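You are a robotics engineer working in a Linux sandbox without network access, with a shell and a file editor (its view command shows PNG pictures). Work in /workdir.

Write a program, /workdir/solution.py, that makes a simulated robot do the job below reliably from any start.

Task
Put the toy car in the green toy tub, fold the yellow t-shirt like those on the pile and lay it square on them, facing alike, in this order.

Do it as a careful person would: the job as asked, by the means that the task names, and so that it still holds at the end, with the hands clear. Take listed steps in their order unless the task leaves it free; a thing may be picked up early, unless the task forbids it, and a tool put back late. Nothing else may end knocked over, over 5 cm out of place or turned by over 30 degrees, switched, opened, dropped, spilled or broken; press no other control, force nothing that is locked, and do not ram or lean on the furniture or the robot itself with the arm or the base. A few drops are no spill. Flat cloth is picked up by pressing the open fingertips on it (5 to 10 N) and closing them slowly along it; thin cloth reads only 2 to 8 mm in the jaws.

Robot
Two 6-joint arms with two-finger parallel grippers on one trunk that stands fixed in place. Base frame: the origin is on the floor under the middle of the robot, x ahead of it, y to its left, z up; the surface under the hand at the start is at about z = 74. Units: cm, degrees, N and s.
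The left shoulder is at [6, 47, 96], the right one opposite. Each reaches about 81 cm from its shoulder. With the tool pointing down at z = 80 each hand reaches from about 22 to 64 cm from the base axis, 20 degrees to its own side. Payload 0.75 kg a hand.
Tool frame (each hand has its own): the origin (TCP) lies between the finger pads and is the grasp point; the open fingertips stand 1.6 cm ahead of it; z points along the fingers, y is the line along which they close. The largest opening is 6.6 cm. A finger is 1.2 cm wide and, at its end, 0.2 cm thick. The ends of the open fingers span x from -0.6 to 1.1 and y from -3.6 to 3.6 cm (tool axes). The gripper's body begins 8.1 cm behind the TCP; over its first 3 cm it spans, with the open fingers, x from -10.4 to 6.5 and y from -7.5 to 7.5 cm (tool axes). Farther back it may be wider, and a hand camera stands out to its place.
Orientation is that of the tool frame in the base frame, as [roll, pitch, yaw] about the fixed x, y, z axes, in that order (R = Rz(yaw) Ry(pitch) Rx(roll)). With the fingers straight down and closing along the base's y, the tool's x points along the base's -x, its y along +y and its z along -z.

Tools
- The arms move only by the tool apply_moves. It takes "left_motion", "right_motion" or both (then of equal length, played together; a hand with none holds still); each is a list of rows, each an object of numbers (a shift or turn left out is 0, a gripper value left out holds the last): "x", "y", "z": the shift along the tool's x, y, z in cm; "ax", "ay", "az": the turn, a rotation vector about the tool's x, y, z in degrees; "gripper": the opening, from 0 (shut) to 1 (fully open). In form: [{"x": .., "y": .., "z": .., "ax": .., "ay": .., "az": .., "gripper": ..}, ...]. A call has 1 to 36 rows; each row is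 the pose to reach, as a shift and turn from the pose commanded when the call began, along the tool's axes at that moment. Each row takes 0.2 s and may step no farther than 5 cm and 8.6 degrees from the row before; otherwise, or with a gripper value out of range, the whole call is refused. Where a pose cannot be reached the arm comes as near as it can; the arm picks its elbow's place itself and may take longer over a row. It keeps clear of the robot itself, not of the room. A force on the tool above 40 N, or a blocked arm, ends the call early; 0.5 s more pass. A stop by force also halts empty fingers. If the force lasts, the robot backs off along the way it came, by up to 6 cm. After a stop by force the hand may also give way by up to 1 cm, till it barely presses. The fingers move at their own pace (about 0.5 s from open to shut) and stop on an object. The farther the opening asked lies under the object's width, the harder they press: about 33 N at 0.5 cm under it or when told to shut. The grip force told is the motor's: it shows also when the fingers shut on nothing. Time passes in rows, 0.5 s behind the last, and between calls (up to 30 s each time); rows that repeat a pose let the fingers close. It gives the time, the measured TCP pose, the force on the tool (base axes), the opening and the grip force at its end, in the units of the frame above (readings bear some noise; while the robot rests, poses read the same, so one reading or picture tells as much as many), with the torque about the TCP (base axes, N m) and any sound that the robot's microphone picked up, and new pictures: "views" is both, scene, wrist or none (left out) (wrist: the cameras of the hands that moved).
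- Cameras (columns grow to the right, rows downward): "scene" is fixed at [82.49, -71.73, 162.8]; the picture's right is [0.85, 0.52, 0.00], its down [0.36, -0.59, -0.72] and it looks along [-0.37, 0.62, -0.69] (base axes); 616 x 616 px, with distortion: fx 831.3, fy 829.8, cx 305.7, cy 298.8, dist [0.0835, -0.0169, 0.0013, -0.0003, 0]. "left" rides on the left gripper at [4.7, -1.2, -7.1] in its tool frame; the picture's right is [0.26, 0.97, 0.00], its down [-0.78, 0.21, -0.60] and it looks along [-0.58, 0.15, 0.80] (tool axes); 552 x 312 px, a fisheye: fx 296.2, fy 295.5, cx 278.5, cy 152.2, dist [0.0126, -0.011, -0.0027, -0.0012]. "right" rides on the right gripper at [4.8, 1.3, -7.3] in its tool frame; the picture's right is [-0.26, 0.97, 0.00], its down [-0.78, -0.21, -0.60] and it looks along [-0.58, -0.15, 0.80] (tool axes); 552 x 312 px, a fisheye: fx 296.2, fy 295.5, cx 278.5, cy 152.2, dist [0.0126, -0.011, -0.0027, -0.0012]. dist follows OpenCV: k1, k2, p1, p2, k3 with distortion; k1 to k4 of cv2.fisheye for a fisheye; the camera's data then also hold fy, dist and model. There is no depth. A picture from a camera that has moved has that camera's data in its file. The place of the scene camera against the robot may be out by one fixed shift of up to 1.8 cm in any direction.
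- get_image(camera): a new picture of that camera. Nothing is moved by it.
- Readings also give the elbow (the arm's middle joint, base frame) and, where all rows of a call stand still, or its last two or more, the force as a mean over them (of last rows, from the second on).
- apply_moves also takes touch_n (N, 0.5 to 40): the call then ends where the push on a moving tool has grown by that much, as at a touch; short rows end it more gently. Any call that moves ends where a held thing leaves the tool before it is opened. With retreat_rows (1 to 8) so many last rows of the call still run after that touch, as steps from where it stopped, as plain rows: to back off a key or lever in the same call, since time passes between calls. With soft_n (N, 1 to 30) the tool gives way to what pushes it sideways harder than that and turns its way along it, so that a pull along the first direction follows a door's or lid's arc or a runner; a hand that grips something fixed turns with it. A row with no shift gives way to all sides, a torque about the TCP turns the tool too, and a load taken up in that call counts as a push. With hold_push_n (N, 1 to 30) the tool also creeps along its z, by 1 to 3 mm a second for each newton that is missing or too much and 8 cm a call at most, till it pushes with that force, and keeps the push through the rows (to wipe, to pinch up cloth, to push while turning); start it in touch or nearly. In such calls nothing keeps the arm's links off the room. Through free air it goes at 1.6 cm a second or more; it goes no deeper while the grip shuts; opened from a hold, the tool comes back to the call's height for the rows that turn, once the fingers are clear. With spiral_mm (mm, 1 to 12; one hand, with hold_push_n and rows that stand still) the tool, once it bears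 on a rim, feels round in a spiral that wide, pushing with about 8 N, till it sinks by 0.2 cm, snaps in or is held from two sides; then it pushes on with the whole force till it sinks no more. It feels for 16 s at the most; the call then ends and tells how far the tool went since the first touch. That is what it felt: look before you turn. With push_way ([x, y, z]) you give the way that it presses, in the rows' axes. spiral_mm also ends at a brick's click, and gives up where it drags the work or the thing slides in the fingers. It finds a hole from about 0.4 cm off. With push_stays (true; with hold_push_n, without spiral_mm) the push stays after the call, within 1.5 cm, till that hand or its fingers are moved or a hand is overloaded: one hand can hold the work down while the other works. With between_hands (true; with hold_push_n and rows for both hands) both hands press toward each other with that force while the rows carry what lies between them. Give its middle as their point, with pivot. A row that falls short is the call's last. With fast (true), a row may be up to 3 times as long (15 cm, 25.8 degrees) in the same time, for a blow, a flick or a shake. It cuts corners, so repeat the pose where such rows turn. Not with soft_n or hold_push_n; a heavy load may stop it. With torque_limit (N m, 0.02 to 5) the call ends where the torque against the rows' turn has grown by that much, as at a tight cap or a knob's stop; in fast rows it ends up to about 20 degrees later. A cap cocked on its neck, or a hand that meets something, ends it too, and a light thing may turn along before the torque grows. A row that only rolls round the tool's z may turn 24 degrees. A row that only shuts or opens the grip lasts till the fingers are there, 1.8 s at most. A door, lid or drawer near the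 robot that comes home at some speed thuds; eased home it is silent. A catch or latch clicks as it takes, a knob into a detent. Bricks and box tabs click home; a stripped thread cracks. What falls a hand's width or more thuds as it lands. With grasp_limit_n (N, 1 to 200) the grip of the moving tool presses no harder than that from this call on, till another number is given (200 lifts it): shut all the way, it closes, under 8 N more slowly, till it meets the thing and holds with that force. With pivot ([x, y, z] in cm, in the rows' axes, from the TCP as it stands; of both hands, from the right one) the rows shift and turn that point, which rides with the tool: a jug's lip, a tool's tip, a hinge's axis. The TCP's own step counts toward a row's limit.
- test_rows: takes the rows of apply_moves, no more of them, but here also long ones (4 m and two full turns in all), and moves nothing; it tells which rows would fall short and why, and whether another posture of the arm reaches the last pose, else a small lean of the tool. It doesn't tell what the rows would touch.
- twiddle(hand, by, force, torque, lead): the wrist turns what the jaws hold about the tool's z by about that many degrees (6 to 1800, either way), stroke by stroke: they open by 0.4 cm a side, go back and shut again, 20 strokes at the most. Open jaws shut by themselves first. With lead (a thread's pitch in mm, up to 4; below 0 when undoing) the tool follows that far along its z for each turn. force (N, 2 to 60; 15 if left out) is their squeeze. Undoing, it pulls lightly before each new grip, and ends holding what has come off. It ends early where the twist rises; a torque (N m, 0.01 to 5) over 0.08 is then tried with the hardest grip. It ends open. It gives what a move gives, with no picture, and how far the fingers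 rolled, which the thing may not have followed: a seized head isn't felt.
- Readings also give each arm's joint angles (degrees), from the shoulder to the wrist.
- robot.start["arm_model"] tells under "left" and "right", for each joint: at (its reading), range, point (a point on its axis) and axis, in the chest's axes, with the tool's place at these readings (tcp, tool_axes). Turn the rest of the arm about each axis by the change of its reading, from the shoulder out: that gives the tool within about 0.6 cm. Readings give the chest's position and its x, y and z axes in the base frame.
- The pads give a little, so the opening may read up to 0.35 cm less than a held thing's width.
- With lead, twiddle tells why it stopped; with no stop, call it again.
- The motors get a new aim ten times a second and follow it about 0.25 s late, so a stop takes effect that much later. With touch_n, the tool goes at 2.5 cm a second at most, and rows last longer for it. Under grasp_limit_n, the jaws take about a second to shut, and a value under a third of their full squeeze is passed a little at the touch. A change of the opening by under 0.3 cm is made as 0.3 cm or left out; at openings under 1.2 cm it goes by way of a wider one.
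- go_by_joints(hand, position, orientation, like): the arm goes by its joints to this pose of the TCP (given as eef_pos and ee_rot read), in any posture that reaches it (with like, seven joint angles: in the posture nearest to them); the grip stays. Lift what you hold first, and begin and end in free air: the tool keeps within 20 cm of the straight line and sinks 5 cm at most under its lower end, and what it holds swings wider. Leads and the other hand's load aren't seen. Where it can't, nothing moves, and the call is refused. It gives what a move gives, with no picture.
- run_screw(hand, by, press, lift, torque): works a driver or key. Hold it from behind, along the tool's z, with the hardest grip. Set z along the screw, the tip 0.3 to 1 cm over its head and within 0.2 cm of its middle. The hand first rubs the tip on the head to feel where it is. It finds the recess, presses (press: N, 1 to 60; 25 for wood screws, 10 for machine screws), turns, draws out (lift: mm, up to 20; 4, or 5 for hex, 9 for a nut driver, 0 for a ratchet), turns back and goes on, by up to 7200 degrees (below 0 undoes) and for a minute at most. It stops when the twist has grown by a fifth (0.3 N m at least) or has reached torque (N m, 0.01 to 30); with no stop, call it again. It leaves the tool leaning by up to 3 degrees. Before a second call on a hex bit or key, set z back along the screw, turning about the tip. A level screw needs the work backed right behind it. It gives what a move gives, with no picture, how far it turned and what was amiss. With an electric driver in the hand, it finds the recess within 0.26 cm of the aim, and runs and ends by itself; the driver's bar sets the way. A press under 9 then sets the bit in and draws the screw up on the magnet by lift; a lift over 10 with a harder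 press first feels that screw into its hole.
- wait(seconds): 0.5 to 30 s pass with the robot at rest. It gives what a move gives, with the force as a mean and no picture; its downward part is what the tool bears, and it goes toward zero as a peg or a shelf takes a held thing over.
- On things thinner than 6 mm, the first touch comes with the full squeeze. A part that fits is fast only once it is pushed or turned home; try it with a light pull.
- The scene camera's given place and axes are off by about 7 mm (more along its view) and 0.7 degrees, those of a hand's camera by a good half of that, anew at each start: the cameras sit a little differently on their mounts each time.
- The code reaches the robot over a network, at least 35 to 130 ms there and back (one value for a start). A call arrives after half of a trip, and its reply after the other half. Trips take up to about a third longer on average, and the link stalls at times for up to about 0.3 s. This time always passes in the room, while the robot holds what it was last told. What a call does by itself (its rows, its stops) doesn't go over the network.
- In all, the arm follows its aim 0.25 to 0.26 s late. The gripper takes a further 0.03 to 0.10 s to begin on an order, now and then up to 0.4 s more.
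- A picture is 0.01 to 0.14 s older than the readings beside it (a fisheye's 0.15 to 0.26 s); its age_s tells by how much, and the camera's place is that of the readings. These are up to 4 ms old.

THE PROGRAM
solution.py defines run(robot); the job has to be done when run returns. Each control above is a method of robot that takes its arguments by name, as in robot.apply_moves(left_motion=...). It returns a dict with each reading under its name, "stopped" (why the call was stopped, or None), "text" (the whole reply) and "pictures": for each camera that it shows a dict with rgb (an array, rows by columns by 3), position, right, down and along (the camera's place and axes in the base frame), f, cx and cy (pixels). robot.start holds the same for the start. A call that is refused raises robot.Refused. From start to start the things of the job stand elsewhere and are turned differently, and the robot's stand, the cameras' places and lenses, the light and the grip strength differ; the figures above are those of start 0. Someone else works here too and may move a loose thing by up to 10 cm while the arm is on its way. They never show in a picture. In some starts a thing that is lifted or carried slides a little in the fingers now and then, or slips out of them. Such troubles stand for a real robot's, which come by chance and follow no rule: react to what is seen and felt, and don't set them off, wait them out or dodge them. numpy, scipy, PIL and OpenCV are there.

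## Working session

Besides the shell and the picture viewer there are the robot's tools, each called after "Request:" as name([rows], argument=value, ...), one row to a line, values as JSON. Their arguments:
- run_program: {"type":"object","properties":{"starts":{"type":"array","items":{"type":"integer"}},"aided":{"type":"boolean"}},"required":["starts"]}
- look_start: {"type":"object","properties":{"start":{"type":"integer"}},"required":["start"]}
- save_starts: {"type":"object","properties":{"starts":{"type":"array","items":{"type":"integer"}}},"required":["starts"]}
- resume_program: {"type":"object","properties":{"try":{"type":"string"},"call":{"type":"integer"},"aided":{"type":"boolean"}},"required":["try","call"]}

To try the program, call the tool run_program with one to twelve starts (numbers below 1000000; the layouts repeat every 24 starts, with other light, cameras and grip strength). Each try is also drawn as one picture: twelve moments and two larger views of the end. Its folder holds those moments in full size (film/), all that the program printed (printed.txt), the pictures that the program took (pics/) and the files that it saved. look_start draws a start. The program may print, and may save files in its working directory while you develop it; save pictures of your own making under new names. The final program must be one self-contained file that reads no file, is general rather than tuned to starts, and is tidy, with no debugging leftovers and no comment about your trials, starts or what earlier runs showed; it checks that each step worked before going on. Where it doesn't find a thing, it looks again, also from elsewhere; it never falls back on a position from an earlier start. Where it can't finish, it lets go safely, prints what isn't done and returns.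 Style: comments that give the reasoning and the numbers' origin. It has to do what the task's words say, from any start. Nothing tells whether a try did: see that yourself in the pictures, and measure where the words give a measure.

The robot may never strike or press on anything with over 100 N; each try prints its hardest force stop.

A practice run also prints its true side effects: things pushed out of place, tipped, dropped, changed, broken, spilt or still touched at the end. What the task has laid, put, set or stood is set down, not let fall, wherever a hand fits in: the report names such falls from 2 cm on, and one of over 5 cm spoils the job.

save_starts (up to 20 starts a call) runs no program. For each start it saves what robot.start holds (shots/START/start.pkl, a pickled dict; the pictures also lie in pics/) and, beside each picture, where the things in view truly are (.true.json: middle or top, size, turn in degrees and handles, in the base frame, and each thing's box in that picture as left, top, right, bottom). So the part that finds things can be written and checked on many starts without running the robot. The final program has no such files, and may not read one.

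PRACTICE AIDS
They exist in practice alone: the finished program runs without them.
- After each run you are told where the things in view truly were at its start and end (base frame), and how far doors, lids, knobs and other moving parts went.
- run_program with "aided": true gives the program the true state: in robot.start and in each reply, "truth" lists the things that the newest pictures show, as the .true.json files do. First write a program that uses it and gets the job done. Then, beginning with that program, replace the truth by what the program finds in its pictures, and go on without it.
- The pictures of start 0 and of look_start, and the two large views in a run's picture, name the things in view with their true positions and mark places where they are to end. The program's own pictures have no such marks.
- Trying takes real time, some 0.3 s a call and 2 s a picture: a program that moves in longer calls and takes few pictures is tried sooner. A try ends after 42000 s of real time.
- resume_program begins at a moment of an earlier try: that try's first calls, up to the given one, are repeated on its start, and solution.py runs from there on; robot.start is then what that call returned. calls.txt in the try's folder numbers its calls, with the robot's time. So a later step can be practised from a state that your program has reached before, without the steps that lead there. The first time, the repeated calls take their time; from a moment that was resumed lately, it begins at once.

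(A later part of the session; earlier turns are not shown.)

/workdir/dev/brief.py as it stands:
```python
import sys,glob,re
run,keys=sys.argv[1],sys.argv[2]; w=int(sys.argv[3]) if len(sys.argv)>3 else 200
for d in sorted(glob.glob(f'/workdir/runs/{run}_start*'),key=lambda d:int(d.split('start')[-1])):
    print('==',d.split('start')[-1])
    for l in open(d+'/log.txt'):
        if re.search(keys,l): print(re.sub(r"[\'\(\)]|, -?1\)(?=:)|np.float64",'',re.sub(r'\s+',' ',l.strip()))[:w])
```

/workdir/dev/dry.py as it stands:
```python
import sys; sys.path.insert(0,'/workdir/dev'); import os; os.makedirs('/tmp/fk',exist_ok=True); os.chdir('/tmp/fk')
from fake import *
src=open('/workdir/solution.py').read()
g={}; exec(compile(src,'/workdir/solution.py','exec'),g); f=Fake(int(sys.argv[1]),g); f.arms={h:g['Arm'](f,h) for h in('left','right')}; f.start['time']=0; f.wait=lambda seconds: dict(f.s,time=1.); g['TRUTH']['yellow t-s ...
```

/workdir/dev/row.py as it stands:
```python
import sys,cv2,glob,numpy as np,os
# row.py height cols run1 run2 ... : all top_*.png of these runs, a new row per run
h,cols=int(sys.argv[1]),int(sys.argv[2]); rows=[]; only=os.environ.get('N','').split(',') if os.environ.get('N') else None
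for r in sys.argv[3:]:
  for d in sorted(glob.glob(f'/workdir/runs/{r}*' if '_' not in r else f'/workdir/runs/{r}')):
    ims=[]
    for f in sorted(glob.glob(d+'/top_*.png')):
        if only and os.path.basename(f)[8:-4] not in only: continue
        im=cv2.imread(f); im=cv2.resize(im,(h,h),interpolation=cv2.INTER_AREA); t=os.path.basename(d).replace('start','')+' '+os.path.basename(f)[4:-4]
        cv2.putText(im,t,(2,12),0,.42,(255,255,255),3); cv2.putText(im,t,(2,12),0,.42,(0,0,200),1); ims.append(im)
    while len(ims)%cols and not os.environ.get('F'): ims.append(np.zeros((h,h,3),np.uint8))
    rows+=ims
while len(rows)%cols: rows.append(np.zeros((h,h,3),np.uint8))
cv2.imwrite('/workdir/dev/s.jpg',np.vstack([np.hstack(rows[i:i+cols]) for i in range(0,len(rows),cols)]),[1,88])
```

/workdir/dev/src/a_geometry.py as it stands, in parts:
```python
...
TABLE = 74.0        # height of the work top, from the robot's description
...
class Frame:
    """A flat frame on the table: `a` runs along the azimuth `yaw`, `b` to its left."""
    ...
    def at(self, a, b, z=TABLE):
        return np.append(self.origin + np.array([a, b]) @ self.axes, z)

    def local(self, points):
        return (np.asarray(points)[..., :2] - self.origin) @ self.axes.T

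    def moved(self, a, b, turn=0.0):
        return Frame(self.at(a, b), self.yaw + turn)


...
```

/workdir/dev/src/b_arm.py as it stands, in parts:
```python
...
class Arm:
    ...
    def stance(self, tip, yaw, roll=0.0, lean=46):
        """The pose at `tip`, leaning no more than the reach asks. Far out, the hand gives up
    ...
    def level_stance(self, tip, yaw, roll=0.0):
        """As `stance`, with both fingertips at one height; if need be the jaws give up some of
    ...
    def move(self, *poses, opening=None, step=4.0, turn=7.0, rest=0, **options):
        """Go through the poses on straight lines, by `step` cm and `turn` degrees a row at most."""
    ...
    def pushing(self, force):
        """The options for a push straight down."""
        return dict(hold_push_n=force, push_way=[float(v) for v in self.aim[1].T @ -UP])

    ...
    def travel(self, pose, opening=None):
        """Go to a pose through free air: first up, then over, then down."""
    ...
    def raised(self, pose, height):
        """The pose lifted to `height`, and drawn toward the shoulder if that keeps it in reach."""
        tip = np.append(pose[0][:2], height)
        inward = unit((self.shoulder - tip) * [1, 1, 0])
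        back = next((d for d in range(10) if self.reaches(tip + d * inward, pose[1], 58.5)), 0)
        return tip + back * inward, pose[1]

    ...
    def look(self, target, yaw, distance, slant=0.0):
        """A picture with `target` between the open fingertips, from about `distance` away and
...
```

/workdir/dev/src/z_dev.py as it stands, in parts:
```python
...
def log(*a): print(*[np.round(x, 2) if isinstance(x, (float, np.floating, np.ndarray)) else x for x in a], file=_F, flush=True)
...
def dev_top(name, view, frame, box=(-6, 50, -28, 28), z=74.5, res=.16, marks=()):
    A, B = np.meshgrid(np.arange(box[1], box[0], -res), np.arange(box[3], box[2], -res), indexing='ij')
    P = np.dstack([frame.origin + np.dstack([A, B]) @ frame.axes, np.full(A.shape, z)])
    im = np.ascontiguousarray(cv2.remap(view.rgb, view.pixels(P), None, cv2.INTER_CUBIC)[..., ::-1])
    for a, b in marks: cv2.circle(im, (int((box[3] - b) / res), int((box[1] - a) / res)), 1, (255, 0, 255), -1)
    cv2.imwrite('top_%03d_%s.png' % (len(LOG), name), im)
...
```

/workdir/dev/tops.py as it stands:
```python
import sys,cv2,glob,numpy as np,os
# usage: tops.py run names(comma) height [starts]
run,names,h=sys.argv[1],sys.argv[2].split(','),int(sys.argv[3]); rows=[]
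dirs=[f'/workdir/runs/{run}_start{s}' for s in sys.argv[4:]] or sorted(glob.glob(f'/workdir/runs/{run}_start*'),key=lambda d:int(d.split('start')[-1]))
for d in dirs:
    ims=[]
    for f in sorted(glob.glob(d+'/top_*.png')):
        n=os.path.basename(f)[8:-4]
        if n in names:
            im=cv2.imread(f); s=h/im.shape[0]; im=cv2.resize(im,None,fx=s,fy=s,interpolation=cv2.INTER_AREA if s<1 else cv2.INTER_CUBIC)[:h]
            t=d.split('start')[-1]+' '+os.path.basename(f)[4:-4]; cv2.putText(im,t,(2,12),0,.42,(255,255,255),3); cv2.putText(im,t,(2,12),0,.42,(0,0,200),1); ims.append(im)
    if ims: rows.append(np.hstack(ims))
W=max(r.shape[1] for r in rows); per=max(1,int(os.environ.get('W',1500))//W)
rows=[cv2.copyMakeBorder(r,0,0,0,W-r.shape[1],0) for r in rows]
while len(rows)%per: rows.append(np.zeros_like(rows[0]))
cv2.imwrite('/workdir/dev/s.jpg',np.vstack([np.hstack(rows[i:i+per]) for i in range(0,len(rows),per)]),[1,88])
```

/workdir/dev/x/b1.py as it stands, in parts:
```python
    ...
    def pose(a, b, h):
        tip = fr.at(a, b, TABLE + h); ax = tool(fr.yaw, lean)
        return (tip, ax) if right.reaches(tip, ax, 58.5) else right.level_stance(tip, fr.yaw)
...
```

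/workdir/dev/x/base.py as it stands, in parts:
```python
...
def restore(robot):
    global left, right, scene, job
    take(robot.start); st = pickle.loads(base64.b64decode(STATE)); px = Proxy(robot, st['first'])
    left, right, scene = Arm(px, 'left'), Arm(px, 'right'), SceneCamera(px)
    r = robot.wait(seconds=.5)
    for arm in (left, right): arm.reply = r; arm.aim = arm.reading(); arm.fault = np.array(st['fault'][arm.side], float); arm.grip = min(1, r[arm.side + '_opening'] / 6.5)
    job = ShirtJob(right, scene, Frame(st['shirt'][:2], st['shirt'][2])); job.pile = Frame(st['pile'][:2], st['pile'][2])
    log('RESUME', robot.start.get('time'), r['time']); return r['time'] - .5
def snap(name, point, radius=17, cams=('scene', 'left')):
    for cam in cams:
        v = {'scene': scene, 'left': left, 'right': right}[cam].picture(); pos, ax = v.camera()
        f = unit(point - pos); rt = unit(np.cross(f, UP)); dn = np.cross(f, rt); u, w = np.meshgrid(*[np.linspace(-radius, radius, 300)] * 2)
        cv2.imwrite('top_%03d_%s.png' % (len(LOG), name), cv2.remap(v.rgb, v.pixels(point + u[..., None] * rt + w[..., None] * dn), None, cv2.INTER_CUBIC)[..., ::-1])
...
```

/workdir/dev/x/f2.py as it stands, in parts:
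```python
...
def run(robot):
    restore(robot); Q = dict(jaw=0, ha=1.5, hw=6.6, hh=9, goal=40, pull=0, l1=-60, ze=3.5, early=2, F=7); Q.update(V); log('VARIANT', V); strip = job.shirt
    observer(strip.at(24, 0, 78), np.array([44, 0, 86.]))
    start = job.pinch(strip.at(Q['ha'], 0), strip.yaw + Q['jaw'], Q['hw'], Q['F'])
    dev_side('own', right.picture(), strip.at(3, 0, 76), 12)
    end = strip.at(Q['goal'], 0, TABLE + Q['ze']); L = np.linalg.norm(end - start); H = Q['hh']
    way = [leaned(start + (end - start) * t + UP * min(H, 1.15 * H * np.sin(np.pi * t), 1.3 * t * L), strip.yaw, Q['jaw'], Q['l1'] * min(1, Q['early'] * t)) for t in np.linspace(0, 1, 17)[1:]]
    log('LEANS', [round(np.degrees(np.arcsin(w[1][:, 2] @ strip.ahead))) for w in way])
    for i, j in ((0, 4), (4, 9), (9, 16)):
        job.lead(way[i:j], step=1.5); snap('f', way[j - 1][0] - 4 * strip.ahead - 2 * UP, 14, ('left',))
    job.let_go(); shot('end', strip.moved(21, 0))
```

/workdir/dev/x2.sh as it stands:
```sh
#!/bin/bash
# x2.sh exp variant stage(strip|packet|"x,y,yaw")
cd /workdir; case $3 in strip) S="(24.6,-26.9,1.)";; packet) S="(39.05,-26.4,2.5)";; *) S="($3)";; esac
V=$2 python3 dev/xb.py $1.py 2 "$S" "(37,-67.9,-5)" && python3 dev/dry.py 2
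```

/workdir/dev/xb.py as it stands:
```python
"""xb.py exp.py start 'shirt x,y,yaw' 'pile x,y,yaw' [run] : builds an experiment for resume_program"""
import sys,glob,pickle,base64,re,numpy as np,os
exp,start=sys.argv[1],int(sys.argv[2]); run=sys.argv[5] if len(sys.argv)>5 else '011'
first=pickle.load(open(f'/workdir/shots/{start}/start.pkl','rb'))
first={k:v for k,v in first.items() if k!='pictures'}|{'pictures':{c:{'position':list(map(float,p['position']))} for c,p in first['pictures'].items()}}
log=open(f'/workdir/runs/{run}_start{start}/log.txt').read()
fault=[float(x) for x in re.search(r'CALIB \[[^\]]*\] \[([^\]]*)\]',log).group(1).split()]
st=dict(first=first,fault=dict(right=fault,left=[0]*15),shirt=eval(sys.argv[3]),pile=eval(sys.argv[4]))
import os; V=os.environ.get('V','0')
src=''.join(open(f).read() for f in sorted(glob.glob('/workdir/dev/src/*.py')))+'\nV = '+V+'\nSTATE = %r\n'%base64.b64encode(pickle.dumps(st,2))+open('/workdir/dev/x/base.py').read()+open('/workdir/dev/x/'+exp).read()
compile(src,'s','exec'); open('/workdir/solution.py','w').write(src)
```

View /workdir/dev/s.jpg

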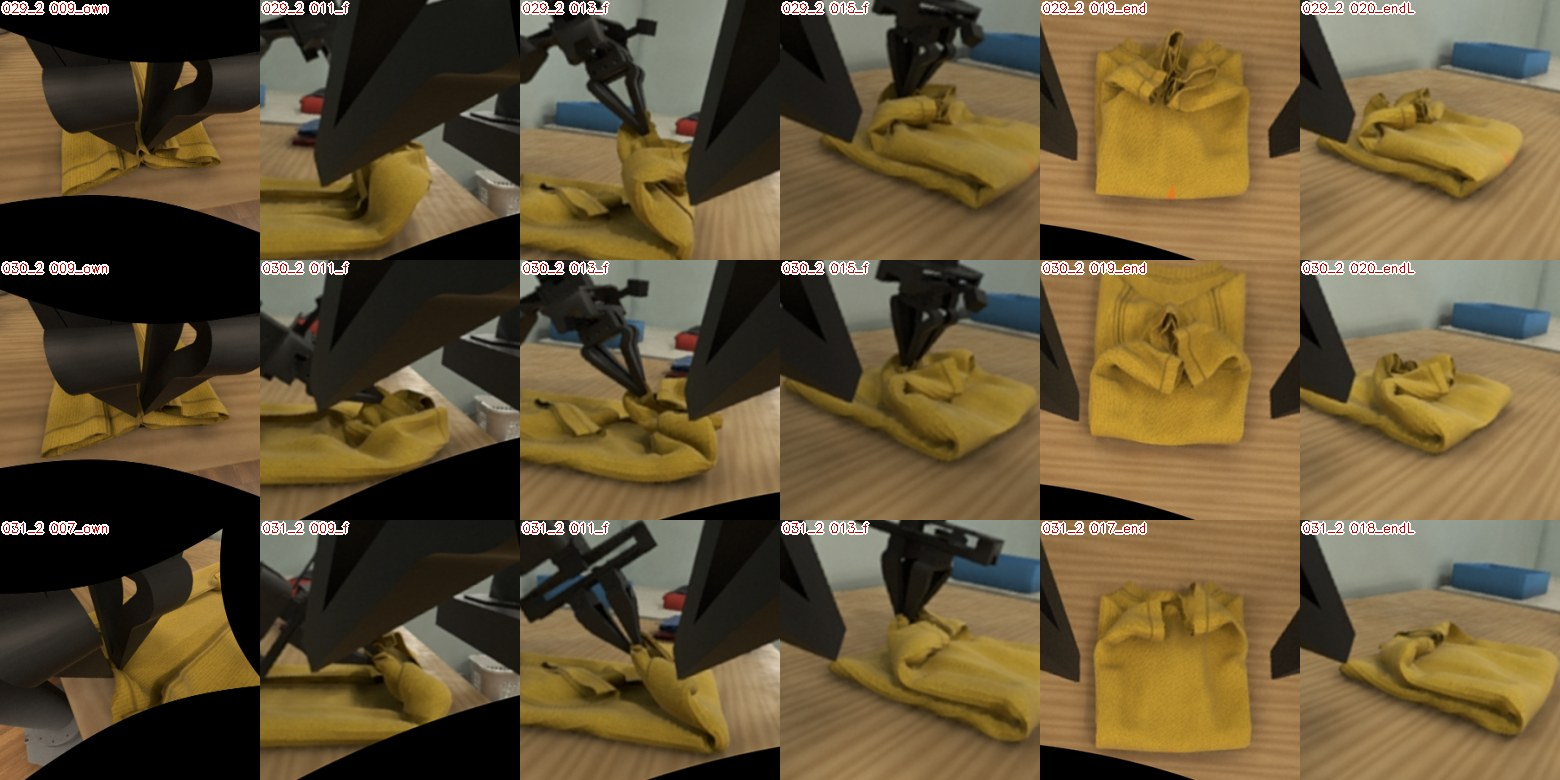

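```bash
cd /workdir
python3 dev/brief.py 027 'PULL|STRIP' 170 | paste - - - | cut -c1-220; W=1700 python3 dev/tops.py 027 strip,packet 250 1 4 17 14 13 11 0 10 5
```

```text
== 0	STRIP [ 28.32 -24.78] -3.35 neck 42.34 width [17.7, 18.6, 19.3, 19.5, 19.8, 19.9, 19.5, 19.2, 19.0, 18.8]	PULL 7.06
== 1	STRIP [ 32.31 -32.5 ] -1.65 neck 42.15 width [14.9, 16.1, 17.3, 18.6, 19.4, 19.9, 19.9, 19.8, 19.7, 19.0]	PULL 11.22
== 2	STRIP [ 25.09 -30.67] 6.38 neck 41.93 width [22.4, 22.5, 21.1, 19.5, 19.3, 19.3, 19.4, 19.2, 18.9, 18.6]	PULL 3.96
== 3	STRIP [ 23.71 -27.37] 5.34 neck 42.08 width [20.6, 20.3, 20.0, 19.9, 19.7, 19.4, 19.1, 18.7, 18.6, 18.1]	STRIP [ 23.75 -27.43] 5.42 neck 42.08 width [20.6, 20.4, 20.0, 19.9, 19.7, 19.4, 19.1, 18.7, 18.7, 18.1]
STRIP [ 23.74 -27.44] 5.36 neck 42.08 width [20.6, 20.4, 20.0, 19.9, 19.7, 19.4, 19.1, 18.7, 18.7, 18.1]	PULL 2.47	== 4
STRIP [ 28.58 -21.58] -1.94 neck 42.46 width [15.5, 16.3, 17.3, 17.9, 18.5, 18.9, 18.9, 18.5, 18.6, 18.4]	PULL 7.43	== 5
STRIP [ 33.79 -27.94] -6.44 neck 41.84 width [21.9, 21.0, 19.6, 19.4, 19.2, 19.4, 19.5, 19.3, 19.2, 19.0]	PULL 12.53	== 10
STRIP [ 35.43 -38.74] -0.91 neck 39.85 width [14.7, 15.5, 16.4, 17.9, 19.2, 19.0, 18.6, 18.6, 18.4, 18.2]	PULL 11.87	== 11
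STRIP [ 22.73 -32.39] 3.89 neck 41.91 width [15.9, 16.5, 17.0, 17.6, 17.9, 18.1, 18.2, 18.1, 18.1, 17.4]	PULL 1.58	== 12
== 13	STRIP [ 22.93 -25.43] -1.34 neck 41.89 width [17.5, 18.2, 18.5, 18.7, 18.7, 18.7, 18.5, 18.3, 18.1, 17.6]	PULL 1.6
== 14	STRIP [ 32.92 -34.47] -1.07 neck 42.07 width [16.6, 17.8, 18.7, 19.2, 19.6, 19.8, 19.5, 18.9, 19.0, 18.8]	PULL 11.85
== 17	STRIP [ 30.72 -24.9 ] -3.57 neck 42.08 width [16.0, 17.8, 18.7, 19.2, 19.3, 19.0, 18.5, 17.9, 17.5, 17.4]	PULL 9.55
```

View /workdir/dev/s.jpg

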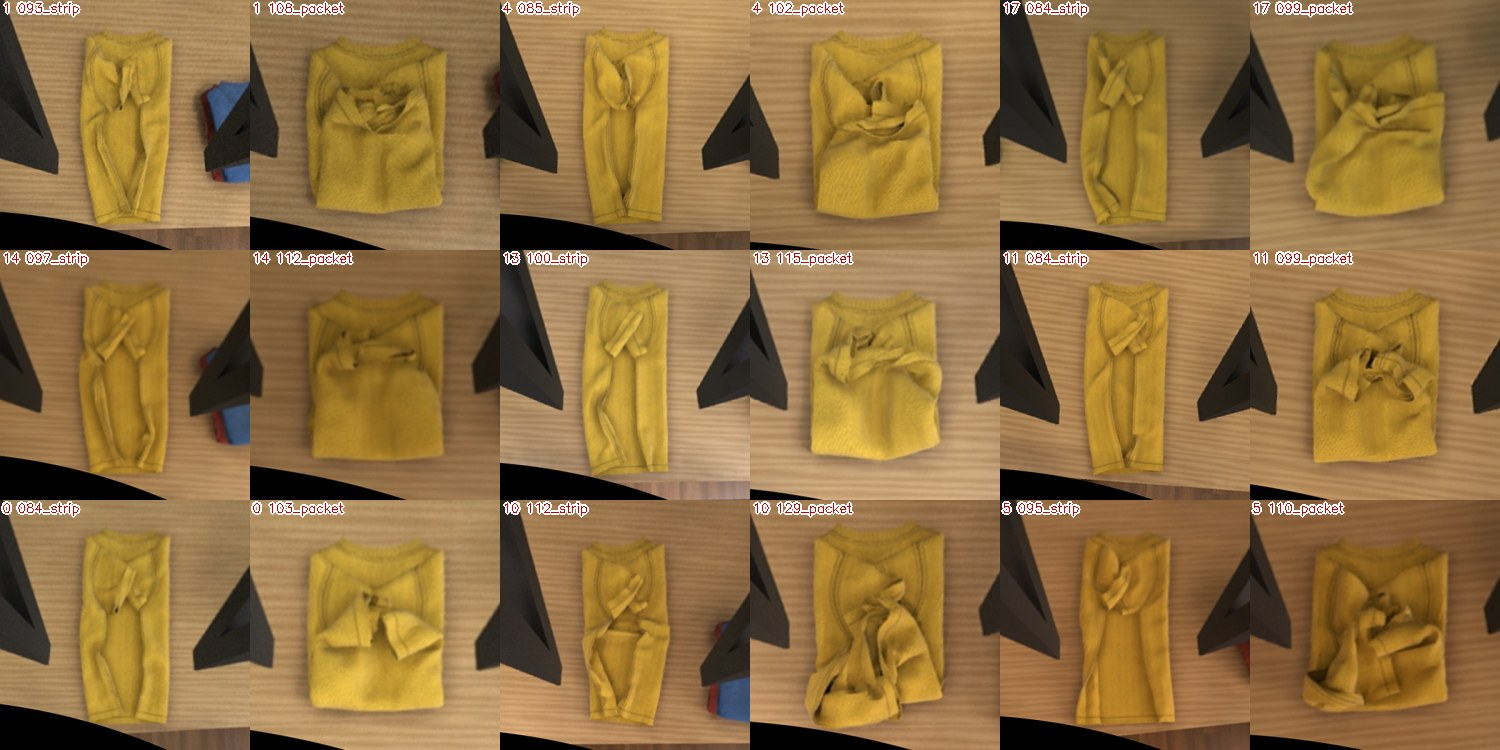

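```bash
cd /workdir && for s in 1 4 17 14 13 11 0 10 5 2; do echo "== $s"; awk '/^STRIP/{f=1} f' runs/027_start$s/log.txt | awk '/^PACKET/{c++} c<1 || (c==1 && n++<3)' | grep -E "PINCH|fold_hem|TRUTH yellow|TRUTH local|PACKET" | grep -v "look<" | sed -E "s/.*'top_z': ([0-9.]+).*'own_corners': (.*), 'lies.*/top \1 \2/; s/^[0-9]+ ([a-z_]+)<[a-z_]+ r [0-9.]+ (\[[^]]*\]).* op ([0-9.]+) ([0-9.]+).*/\1 \3/" | tr '\n' ';' | sed -E 's/ +/ /g' | cut -c1-640; echo; done; ls runs/027_start4/pics | sed -n 1,60p | tr '\n' ' '
```

```text
== 1
top 77.4 [[34.3, -33.3, 75.3], [35.2, -32.7, 76.8], [66.3, -33.5, 76.4], [68.2, -35.8, 76.1]]; TRUTH local neck [42.22 -0.48] own [[2.0, -0.7], [2.9, -0.1], [34.0, -0.0], [36.0, -2.3]];pinch 0.63;pinch 0.55;PINCH off [0.41 0.01 0.09] 0.55 26.8;lead 0.55;lead 0.5;let_go 3.0;let_go 3.01;PACKET [ 53.19 -32.68] -0.65 size 25.28 20.09;top 78.9 [[57.5, -33.7, 76.5], [57.9, -31.9, 76.4], [57.3, -33.0, 76.1], [58.9, -35.0, 76.1]]; TRUTH local neck [11.92 -0.19] own [[4.3, -1.0], [4.7, 0.8], [4.1, -0.3], [5.7, -2.3]];

== 4
top 77.8 [[30.6, -20.7, 74.9], [30.3, -20.7, 76.7], [63.0, -21.8, 75.9], [63.7, -18.5, 75.1]]; TRUTH local neck [42.23 0.21] own [[2.0, 0.9], [1.7, 0.9], [34.4, 0.9], [35.0, 4.3]];pinch 0.84;pinch 0.7;pinch 0.54;pinch 0.54;PINCH off [0.35 0.1 0.21] 0.54 24.2;lead 0.54;lead 0.48;let_go 2.98;let_go 2.98;PACKET [ 55.69 -22.35] -4.94 size 26.83 18.93;top 79.6 [[57.6, -22.0, 77.4], [47.6, -19.2, 74.6], [60.9, -22.5, 76.3], [61.5, -18.6, 75.1]]; TRUTH local neck [12.54 0.23] own [[1.9, 0.5], [-8.3, 2.4], [5.2, 0.3], [5.5, 4.2]];

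== 17
top 78.6 [[32.3, -25.7, 75.6], [33.0, -22.3, 76.3], [65.5, -26.4, 76.1], [66.4, -25.8, 75.6]]; TRUTH local neck [42.13 0.43] own [[1.6, -0.7], [2.1, 2.7], [34.8, 0.7], [35.7, 1.3]];pinch 0.45;pinch 0.45;PINCH off [0.33 0.18 0.53] 0.45 32.3;lead 0.45;lead 0.38;let_go 3.01;let_go 3.01;PACKET [ 55.05 -25.58] -9.57 size 26.04 19.88;top 79.3 [[58.4, -28.3, 76.3], [50.4, -22.1, 76.2], [60.0, -25.3, 76.2], [60.5, -25.0, 75.6]]; TRUTH local neck [11.69 0.73] own [[3.8, -2.1], [-5.2, 2.7], [4.8, 1.1], [5.3, 1.5]];

== 14
top 77.7 [[34.9, -36.3, 75.9], [35.1, -33.3, 76.3], [66.9, -35.7, 76.0], [68.4, -34.2, 75.5]]; TRUTH local neck [42.2 -0.34] own [[2.0, -1.8], [2.2, 1.2], [34.0, -0.6], [35.5, 0.9]];pinch 0.31;pinch 0.31;PINCH off [ 0.43 0.21 -0.15] 0.31 32.8;lead 0.31;lead 0.31;let_go 3.0;let_go 3.0;PACKET [ 52.73 -34.23] -2.07 size 24.4 19.4;top 79.1 [[48.3, -35.2, 75.6], [58.5, -32.2, 76.3], [56.1, -35.2, 75.6], [57.4, -33.5, 75.3]]; TRUTH local neck [11.29 -0.36] own [[-4.4, -1.1], [5.7, 2.2], [3.4, -0.8], [4.6, 0.9]];

== 13
top 77.1 [[23.5, -30.7, 76.0], [25.5, -25.4, 75.2], [58.0, -29.0, 76.6], [59.1, -26.3, 75.4]]; TRUTH local neck [42.2 -0.68] own [[0.7, -5.3], [2.6, 0.1], [35.1, -2.7], [36.2, -0.0]];pinch 0.46;pinch 0.46;PINCH off [0.18 0.24 1. ] 0.46 32.6;lead 0.46;lead 0.4;let_go 3.01;let_go 3.01;PACKET [ 55.02 -26.45] -2.84 size 24.29 18.75;top 80.7 [[55.3, -30.0, 75.3], [59.3, -25.0, 77.7], [60.0, -28.7, 76.5], [60.6, -26.2, 75.3]]; TRUTH local neck [11.38 0.32] own [[0.5, -3.5], [4.2, 1.7], [5.1, -2.0], [5.6, 0.5]];

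== 11
top 78.1 [[24.9, -32.7, 74.9], [24.4, -32.1, 76.1], [57.4, -33.6, 76.6], [59.2, -28.6, 75.5]]; TRUTH local neck [42.34 -0.38] own [[2.1, -0.5], [1.7, 0.2], [34.5, -3.6], [36.6, 1.3]];pinch 0.73;pinch 0.72;PINCH off [0.35 0.06 0.36] 0.72 20.4;lead 0.72;lead 0.55;let_go 3.03;let_go 3.04;PACKET [ 55.13 -30.36] 3.89 size 25.04 18.22;top 79.8 [[55.1, -30.2, 78.7], [57.8, -28.2, 78.1], [59.6, -33.6, 76.1], [61.0, -28.1, 75.3]]; TRUTH local neck [11.81 0.16] own [[-0.0, 0.2], [2.8, 2.0], [4.2, -3.5], [6.0, 1.9]];

== 0
top 77.0 [[29.6, -26.8, 75.6], [30.4, -23.8, 75.5], [61.8, -27.7, 76.2], [63.5, -26.1, 75.5]]; TRUTH local neck [42.21 -0.85] own [[1.4, -1.9], [2.0, 1.1], [33.6, -1.0], [35.2, 0.7]];pinch 0.65;pinch 0.65;pinch 0.65;pinch 0.65;pinch 0.65;pinch 0.65;PINCH off [0.25 0.32 0.2 ] 0.65 4.3;lead 0.65;lead 0.62;let_go 3.0;let_go 3.02;PACKET [ 55.54 -25.91] -3.35 size 24.61 19.61;top 80.1 [[54.7, -26.0, 79.3], [59.1, -24.2, 77.5], [58.8, -27.1, 76.1], [60.3, -25.1, 75.4]]; TRUTH local neck [11.51 -0.61] own [[-0.8, -0.1], [3.5, 1.9], [3.3, -1.0], [4.7, 1.1]];

== 10
top 79.9 [[37.7, -37.3, 74.9], [37.1, -34.0, 76.5], [67.4, -41.7, 76.3], [69.7, -38.2, 76.0]]; TRUTH local neck [39.85 1.57] own [[2.2, 1.5], [1.6, 4.8], [32.0, -2.5], [34.3, 1.1]];pinch 0.53;pinch 0.51;pinch 0.47;pinch 0.42;PINCH off [ 0.01 -0.03 0.54] 0.42 30.7;lead 0.42;lead 0.4;let_go 2.98;let_go 2.98;PACKET [ 53.53 -38.8 ] -3.41 size 29.84 19.82;top 79.3 [[56.9, -37.3, 76.8], [41.1, -41.1, 76.6], [59.6, -42.7, 76.1], [62.1, -38.9, 75.9]]; TRUTH local neck [14. 0.03] own [[3.3, 1.7], [-12.3, -3.0], [6.3, -3.5], [8.6, 0.4]];

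== 5
top 77.7 [[32.9, -35.6, 75.0], [34.7, -16.9, 75.6], [67.7, -31.9, 75.9], [67.3, -27.1, 75.1]]; TRUTH local neck [41.66 0.11] own [[-0.0, -7.7], [-0.3, 11.1], [34.1, -0.1], [33.2, 4.6]];pinch 0.48;pinch 0.48;PINCH off [0.25 0.03 0.47] 0.48 24.2;lead 0.48;lead 0.44;let_go 3.01;let_go 3.04;PACKET [ 53.66 -29.41] -9.44 size 24.79 20.57;top 80.5 [[49.3, -28.1, 77.5], [43.3, -31.2, 76.5], [57.5, -31.5, 75.8], [57.1, -26.1, 75.1]]; TRUTH local neck [11.31 -0.74] own [[-4.5, 0.6], [-9.9, -3.5], [4.1, -1.4], [2.9, 3.8]];

== 2
top 77.1 [[29.6, -43.5, 74.4], [28.5, -28.7, 75.6], [60.8, -27.7, 75.6], [59.1, -23.6, 75.1]]; TRUTH local neck [42.09 -0.71] own [[3.1, -13.2], [3.6, 1.6], [35.8, -1.0], [34.6, 3.3]];pinch 0.41;pinch 0.41;PINCH off [ 0.39 -0.04 0.18] 0.41 32.7;lead 0.41;lead 0.35;let_go 2.97;let_go 2.97;PACKET [ 53.85 -28.08] 3.88 size 24.65 20.85;top 79.7 [[48.5, -35.5, 79.1], [57.2, -23.7, 76.8], [59.7, -27.9, 75.5], [57.3, -23.8, 75.0]]; TRUTH local neck [11.62 0.7 ] own [[-5.8, -7.0], [3.6, 4.1], [5.8, -0.2], [3.7, 4.0]];

000_left.json 000_left.png 000_right.json 000_right.png 000_scene.json 000_scene.png 002_right.json 002_right.png 004_right.json 004_right.png 007_right.json 007_right.png 009_right.json 009_right.png 013_left.json 013_left.png 015_left.json 015_left.png 016_scene.json 016_scene.png 018_left.json 018_left.png 020_left.json 020_left.png 023_left.json 023_left.png 032_scene.json 032_scene.png 038_scene.json 038_scene.png 040_left.json 040_left.png 043_scene.json 043_scene.png 044_right.json 044_right.png 046_right.json 046_right.png 059_right.json 059_right.png 062_right.json 062_right.png 075_right.json 075_right.png 088_right.json 088_right.png 090_right.json 090_right.png 102_right.json 102_right.png 104_right.json 104_right.png 119_scene.json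 119_scene.png 120_right.json 120_right.png 122_right.json 122_right.png 124_right.json 124_right.png 
```

```bash
cd /workdir && tail -3 runs/031_start2/calls.txt | cut -c1-200; cat > dev/x/b2.py <<'E'

def shot(name, fr):
    v = right.look(fr.at(11, 0, TABLE + 2), fr.yaw, 36, 5); dev_top(name, v, fr, (-4, 28, -16, 16), TABLE + 2, .1)
    t = TRUTH.get('yellow t-shirt'); log('TOP', name, 'top_z', t['top_z'], 'centre', fr.local(t['centre']), t['centre'][2], 'neck', fr.local(t['neck']), 'own', np.c_[fr.local(t['own_corners']), np.array(t['own_corners'])[:, 2]].round(1).tolist())
    snap(name + 'L', fr.at(11, 0, 76), 15, ('left',))
def pat(fr, a, b, opening, force, yaw=0):
    tip, ax = right.level_stance(fr.at(a, b, TABLE + 2.5), fr.yaw + yaw)
    right.move(right.raised((tip, ax), TABLE + 7.5), opening=opening); right.move((tip, ax), step=2, rest=7, **right.pushing(force))
    log('PAT', a, b, right.pose()[0][2] - TABLE); right.move(right.raised((right.pose()[0], ax), TABLE + 7.5), step=3)
def run(robot):
    restore(robot); log('VARIANT', V); fr = job.shirt
    shot('0', fr); right.travel(right.stance(fr.at(15, 0, TABLE + 9), fr.yaw))
    for a, b, o in ((17.5, 0, 6.6), (15.5, 5.5, 3), (15.5, -5.5, 3)): pat(fr, a, b, o, 12)
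    shot('1', fr); right.travel(right.stance(fr.at(15, 0, TABLE + 9), fr.yaw))
    for a, b, o in ((.8, 0, 6.6), (.8, 6, 4), (.8, -6, 4)): pat(fr, a, b, o, 12)
    shot('2', fr)
E
dev/x2.sh b2 "0" 45.6,-26.5,1
```

```text
107 198.7 s apply_moves
108 198.8 s get_image
109 199.0 s get_image
dry 39
```

```bash
cd /workdir && python3 - <<'E'
s=open('dev/x/f2.py').read()
s=s.replace("def run(robot):","""def pat(fr, a, b, opening, force, yaw=0):
    tip, ax = right.level_stance(fr.at(a, b, TABLE + 2.5), fr.yaw + yaw)
    right.move(right.raised((tip, ax), TABLE + 7.5), opening=opening); right.move((tip, ax), step=2, rest=7, **right.pushing(force))
    log('PAT', a, b, right.pose()[0][2] - TABLE); right.move(right.raised((right.pose()[0], ax), TABLE + 7.5), step=3)
def run(robot):""")
s=s.replace("np.array([44, 0, 86.])","np.array([44, 4, 90.])")
s+="""    if Q.get('pats'):
        fr = Frame(TRUTH['yellow t-shirt']['neck'], strip.yaw).moved(-20.5, 0); right.travel(right.stance(fr.at(15, 0, TABLE + 9), fr.yaw))
        for a, b, o in ((17.5, 0, 6.6), (15, 5.5, 3), (15, -5.5, 3)): pat(fr, a, b, o, 12)
        shot('pat', strip.moved(21, 0))
"""
open('dev/x/f2.py','w').write(s)
E
dev/x2.sh f2 "dict(jaw=90,hw=6.6,ha=0.2,hh=15,early=1.2,goal=36,pats=1)" strip
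```

```text
dry 53
```

Request:
resume_program(try="011_start2", call=90, aided=true)

```text
start 2: the program ran to its end; ended at 218 s after 32 calls; force stops 0; side effects: none; picture: runs/032_start2/film.png
truly, at the start (base frame, cm): toy car middle [34.1, 5.4, 76.2], turned 75.0 degrees; toy tub top [47.3, 14.6, 74.4], turned -100.0 degrees; yellow t-shirt middle [49.2, -24.7, 74.2], its own corners (two of the hem, then the upper outer ends) [[28.9, -44.7, 74.2], [23.8, -11.8, 74.2], [56.7, 2.0, 74.3], [64.5, -47.9, 74.3]], the middle of its top edge [69.2, -21.6, 74.2], 100% lying open; green toy tub middle [47.3, 14.6, 76.2], turned -100.0 degrees
truly, at the end (base frame, cm): toy car middle [47.4, 14.5, 76.6], turned 80.0 degrees; toy tub top [47.3, 14.6, 74.4], turned -100.0 degrees; yellow t-shirt middle [51.7, -26.2, 75.2], its own corners (two of the hem, then the upper outer ends) [[51.2, -25.1, 76.0], [45.5, -27.4, 75.2], [59.6, -28.6, 75.3], [60.1, -23.8, 75.2]], the middle of its top edge [67.2, -25.9, 74.2], 38% lying open; green toy tub middle [47.3, 14.6, 76.2], turned -100.0 degrees; white washing basket middle [80.5, 21.0, 77.5], turned -86.0 degrees
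```

```bash
cd /workdir && grep -h "TOP\|VARIANT\|LEANS\|PINCH\|^PAT" runs/032_start2/log.txt | cut -c1-260; python3 dev/row.py 300 4 032_start2
```

```text
VARIANT {'jaw': 90, 'hw': 6.6, 'ha': 0.2, 'hh': 15, 'early': 1.2, 'goal': 36, 'pats': 1}
PINCH off [0.03 0.12 0.29] 0.16 32.7
LEANS [-4, -9, -14, -18, -22, -27, -32, -36, -31, -27, -20, -15, -10, -6, 0, 3]
TOP end top_z 79.8 centre [5.91 0.13] 75.3 neck [21.31  0.36] own [[5.4, 1.1, 76.0], [-0.3, -1.1, 75.1], [13.8, -2.2, 75.3], [14.2, 2.6, 75.3]]
PAT 17.5 0 0.46
PAT 15 5.5 0.54
PAT 15 -5.5 0.38
TOP pat top_z 79.7 centre [6.11 0.23] 75.2 neck [21.61  0.26] own [[5.6, 1.3, 76.0], [-0.1, -0.9, 75.2], [14.0, -2.3, 75.3], [14.5, 2.5, 75.2]]
```

View /workdir/dev/s.jpg

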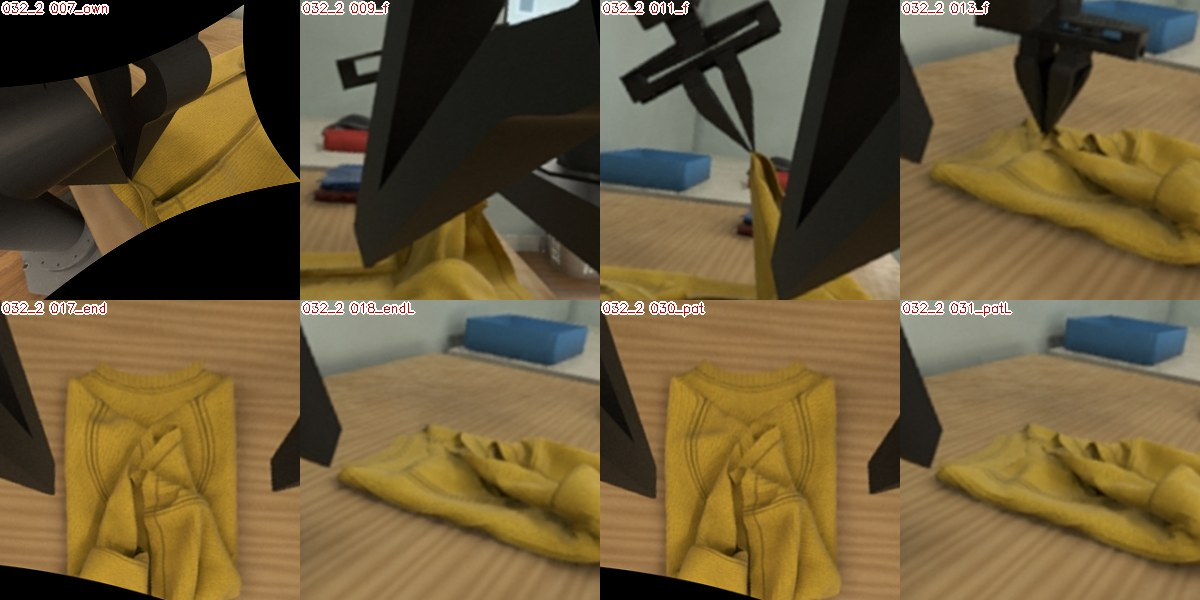

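```bash
cd /workdir
for r in 024 025 026; do grep -h "VARIANT\|PACKET\|RESULT\|TRUTH yellow\|PINCH\|END off\|ROLLS" runs/${r}_start2/log.txt | cut -c1-330; echo; done
```

```text
VARIANT {'D': 26}
PACKET [ 55.53 -26.73] 1.0 size 21.96 19.49
  TRUTH yellow t-shirt {'centre': [54.5, -26.0, 75.4], 'corners': [[45.5, -16.8, 74.4], [46.1, -35.6, 74.8], [65.3, -35.0, 74.8], [65.0, -17.1, 75.1]], 'top_z': 79.1, 'own_corners': [[59.6, -26.4, 77.9], [59.4, -25.5, 78.0], [58.6, -28.4, 75.1], [58.8, -23.9, 75.1]], 'lies_open': 0.28, 'neck': [65.9, -26.0, 74.2]}
PACKET [ 38.69 -42.32] -5.64 size 22.4 19.44
  TRUTH yellow t-shirt {'centre': [37.5, -41.6, 75.3], 'corners': [[28.3, -50.2, 74.6], [47.5, -51.5, 74.9], [49.1, -33.9, 75.2], [29.7, -31.4, 74.5]], 'top_z': 79.1, 'own_corners': [[42.6, -42.4, 77.8], [42.5, -41.6, 78.0], [41.4, -44.3, 75.2], [42.1, -39.9, 75.1]], 'lies_open': 0.28, 'neck': [49.0, -42.7, 74.2]}
PINCH off [ 0.16  0.18 -0.8 ] 0.73 27.1
ROLLS [0, 30, 55, 55, 55, 55]
END off [ 0.4  -8.21] 6.47
PACKET [ 40.8  -65.79] 14.36 size 19.42 24.23
  TRUTH yellow t-shirt {'centre': [38.7, -61.7, 78.6], 'corners': [[29.5, -57.2, 77.3], [35.5, -78.2, 81.0], [47.9, -65.4, 80.1], [48.2, -49.5, 76.0]], 'top_z': 82.6, 'own_corners': [[47.9, -65.4, 80.1], [40.0, -73.8, 78.3], [40.6, -55.7, 74.9], [43.1, -55.4, 76.4]], 'lies_open': 0.25, 'neck': [47.6, -49.2, 75.3]}
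RESULT [4.2  2.67] 20.0 size 19.42 24.23 corners [[-10.2, 3.0], [-1.9, 1.7], [6.5, -3.6], [-1.8, 8.4]]

VARIANT {'gt': 12}
PINCH off [ 0.12 -0.15 -0.89] 0.97 27.8
ROLLS [0, 30, 55, 55, 55, 55]
END off [ 0.44 -8.53] 7.18
PACKET [ 35.96 -71.02] -7.14 size 20.54 20.98
  TRUTH yellow t-shirt {'centre': [35.7, -69.9, 79.7], 'corners': [[26.1, -78.2, 79.6], [44.5, -79.1, 79.0], [46.8, -61.6, 80.9], [27.9, -59.5, 78.9]], 'top_z': 82.4, 'own_corners': [[47.3, -63.8, 78.5], [38.9, -74.4, 78.3], [39.8, -67.8, 79.3], [40.1, -71.4, 80.3]], 'lies_open': 0.27, 'neck': [45.7, -70.2, 78.3]}
RESULT [-0.09 -3.01] -1.5 size 20.54 20.98 corners [[-0.4, 4.2], [-0.9, -1.3], [-1.1, 4.8], [-0.6, -1.8]]

VARIANT {'gt': 22, 'gb': 2.0}
PINCH off [ 0.14  0.01 -0.91] 0.59 25.1
ROLLS [0, 30, 55, 55, 55, 55]
END off [ 0.37 -8.47] 7.11
PACKET [ 35.95 -69.45] -1.64 size 20.55 21.69
  TRUTH yellow t-shirt {'centre': [35.3, -68.3, 79.8], 'corners': [[26.5, -77.1, 80.0], [44.9, -76.7, 78.6], [45.9, -58.9, 79.6], [26.9, -58.5, 80.0]], 'top_z': 82.3, 'own_corners': [[44.0, -60.3, 78.3], [38.9, -73.5, 78.5], [39.6, -66.5, 79.7], [39.5, -70.2, 80.2]], 'lies_open': 0.27, 'neck': [45.8, -67.5, 78.3]}
RESULT [-0.26 -1.45] 4.0 size 20.55 21.69 corners [[-1.2, 4.0], [0.3, -0.4], [-0.3, 2.6], [-1.8, 1.1]]
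```

```bash
cd /workdir && grep -h "VARIANT\|TOP end\|PINCH\|GRIP" runs/0{12,18,19,20,21}_start2/log.txt | cut -c1-250; python3 dev/row.py 230 7 012_start2 018_start2 021_start2
```

```text
VARIANT 0
PINCH off [ 0.46  0.11 -1.24] 0.62 22.1
TOP end top_z 83.4 centre [9.34 1.22] 80.0 neck [19.13 -1.74] 79.6 own [[9.5, 4.9, 81.5], [19.9, -6.8, 80.0], [13.4, 4.8, 80.3], [14.6, 0.2, 80.0]] corners [[2.7, -7.6], [19.8, -7.7], [20.1, 6.6], [0.2, 10.5]]
VARIANT 0
PINCH off [ 0.46  0.16 -1.07] 0.89 33.1
TOP end top_z 82.8 centre [6.15 2.05] 79.4 neck [17.34  1.52] 81.4 own [[14.1, 9.7, 78.4], [15.5, -2.0, 79.7], [9.1, 5.0, 80.8], [10.1, 1.6, 79.8]] corners [[-4.0, 9.7], [-0.7, -8.4], [16.6, -3.9], [13.8, 10.9]]
VARIANT 1
TOP end top_z 79.1 centre [25.23 43.27] 75.4 neck [36.59 44.26] 74.2 own [[30.3, 43.3, 77.9], [30.1, 44.2, 78.0], [29.5, 41.2, 75.1], [29.3, 45.7, 75.1]] corners [[15.5, 51.6], [17.7, 33.0], [36.8, 35.2], [34.9, 53.0]]
VARIANT 0
GRIP 0.0 25.7
TOP end top_z 79.1 centre [25.13 43.26] 75.4 neck [36.59 44.26] 74.2 own [[30.4, 43.3, 77.9], [30.1, 44.2, 78.0], [29.5, 41.2, 75.1], [29.2, 45.7, 75.1]] corners [[15.5, 51.5], [17.7, 33.1], [36.8, 35.2], [34.9, 52.9]]
VARIANT 1
GRIP 0.51 32.9
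TOP end top_z 83.7 centre [11.3   1.69] 79.9 neck [20.71 -0.29] 78.3 own [[20.8, 9.9, 77.3], [20.4, -5.2, 78.6], [14.4, 4.8, 79.9], [15.9, -0.1, 80.0]] corners [[3.0, -7.6], [22.0, -5.2], [20.4, 10.8], [2.9, 10.8]]
```

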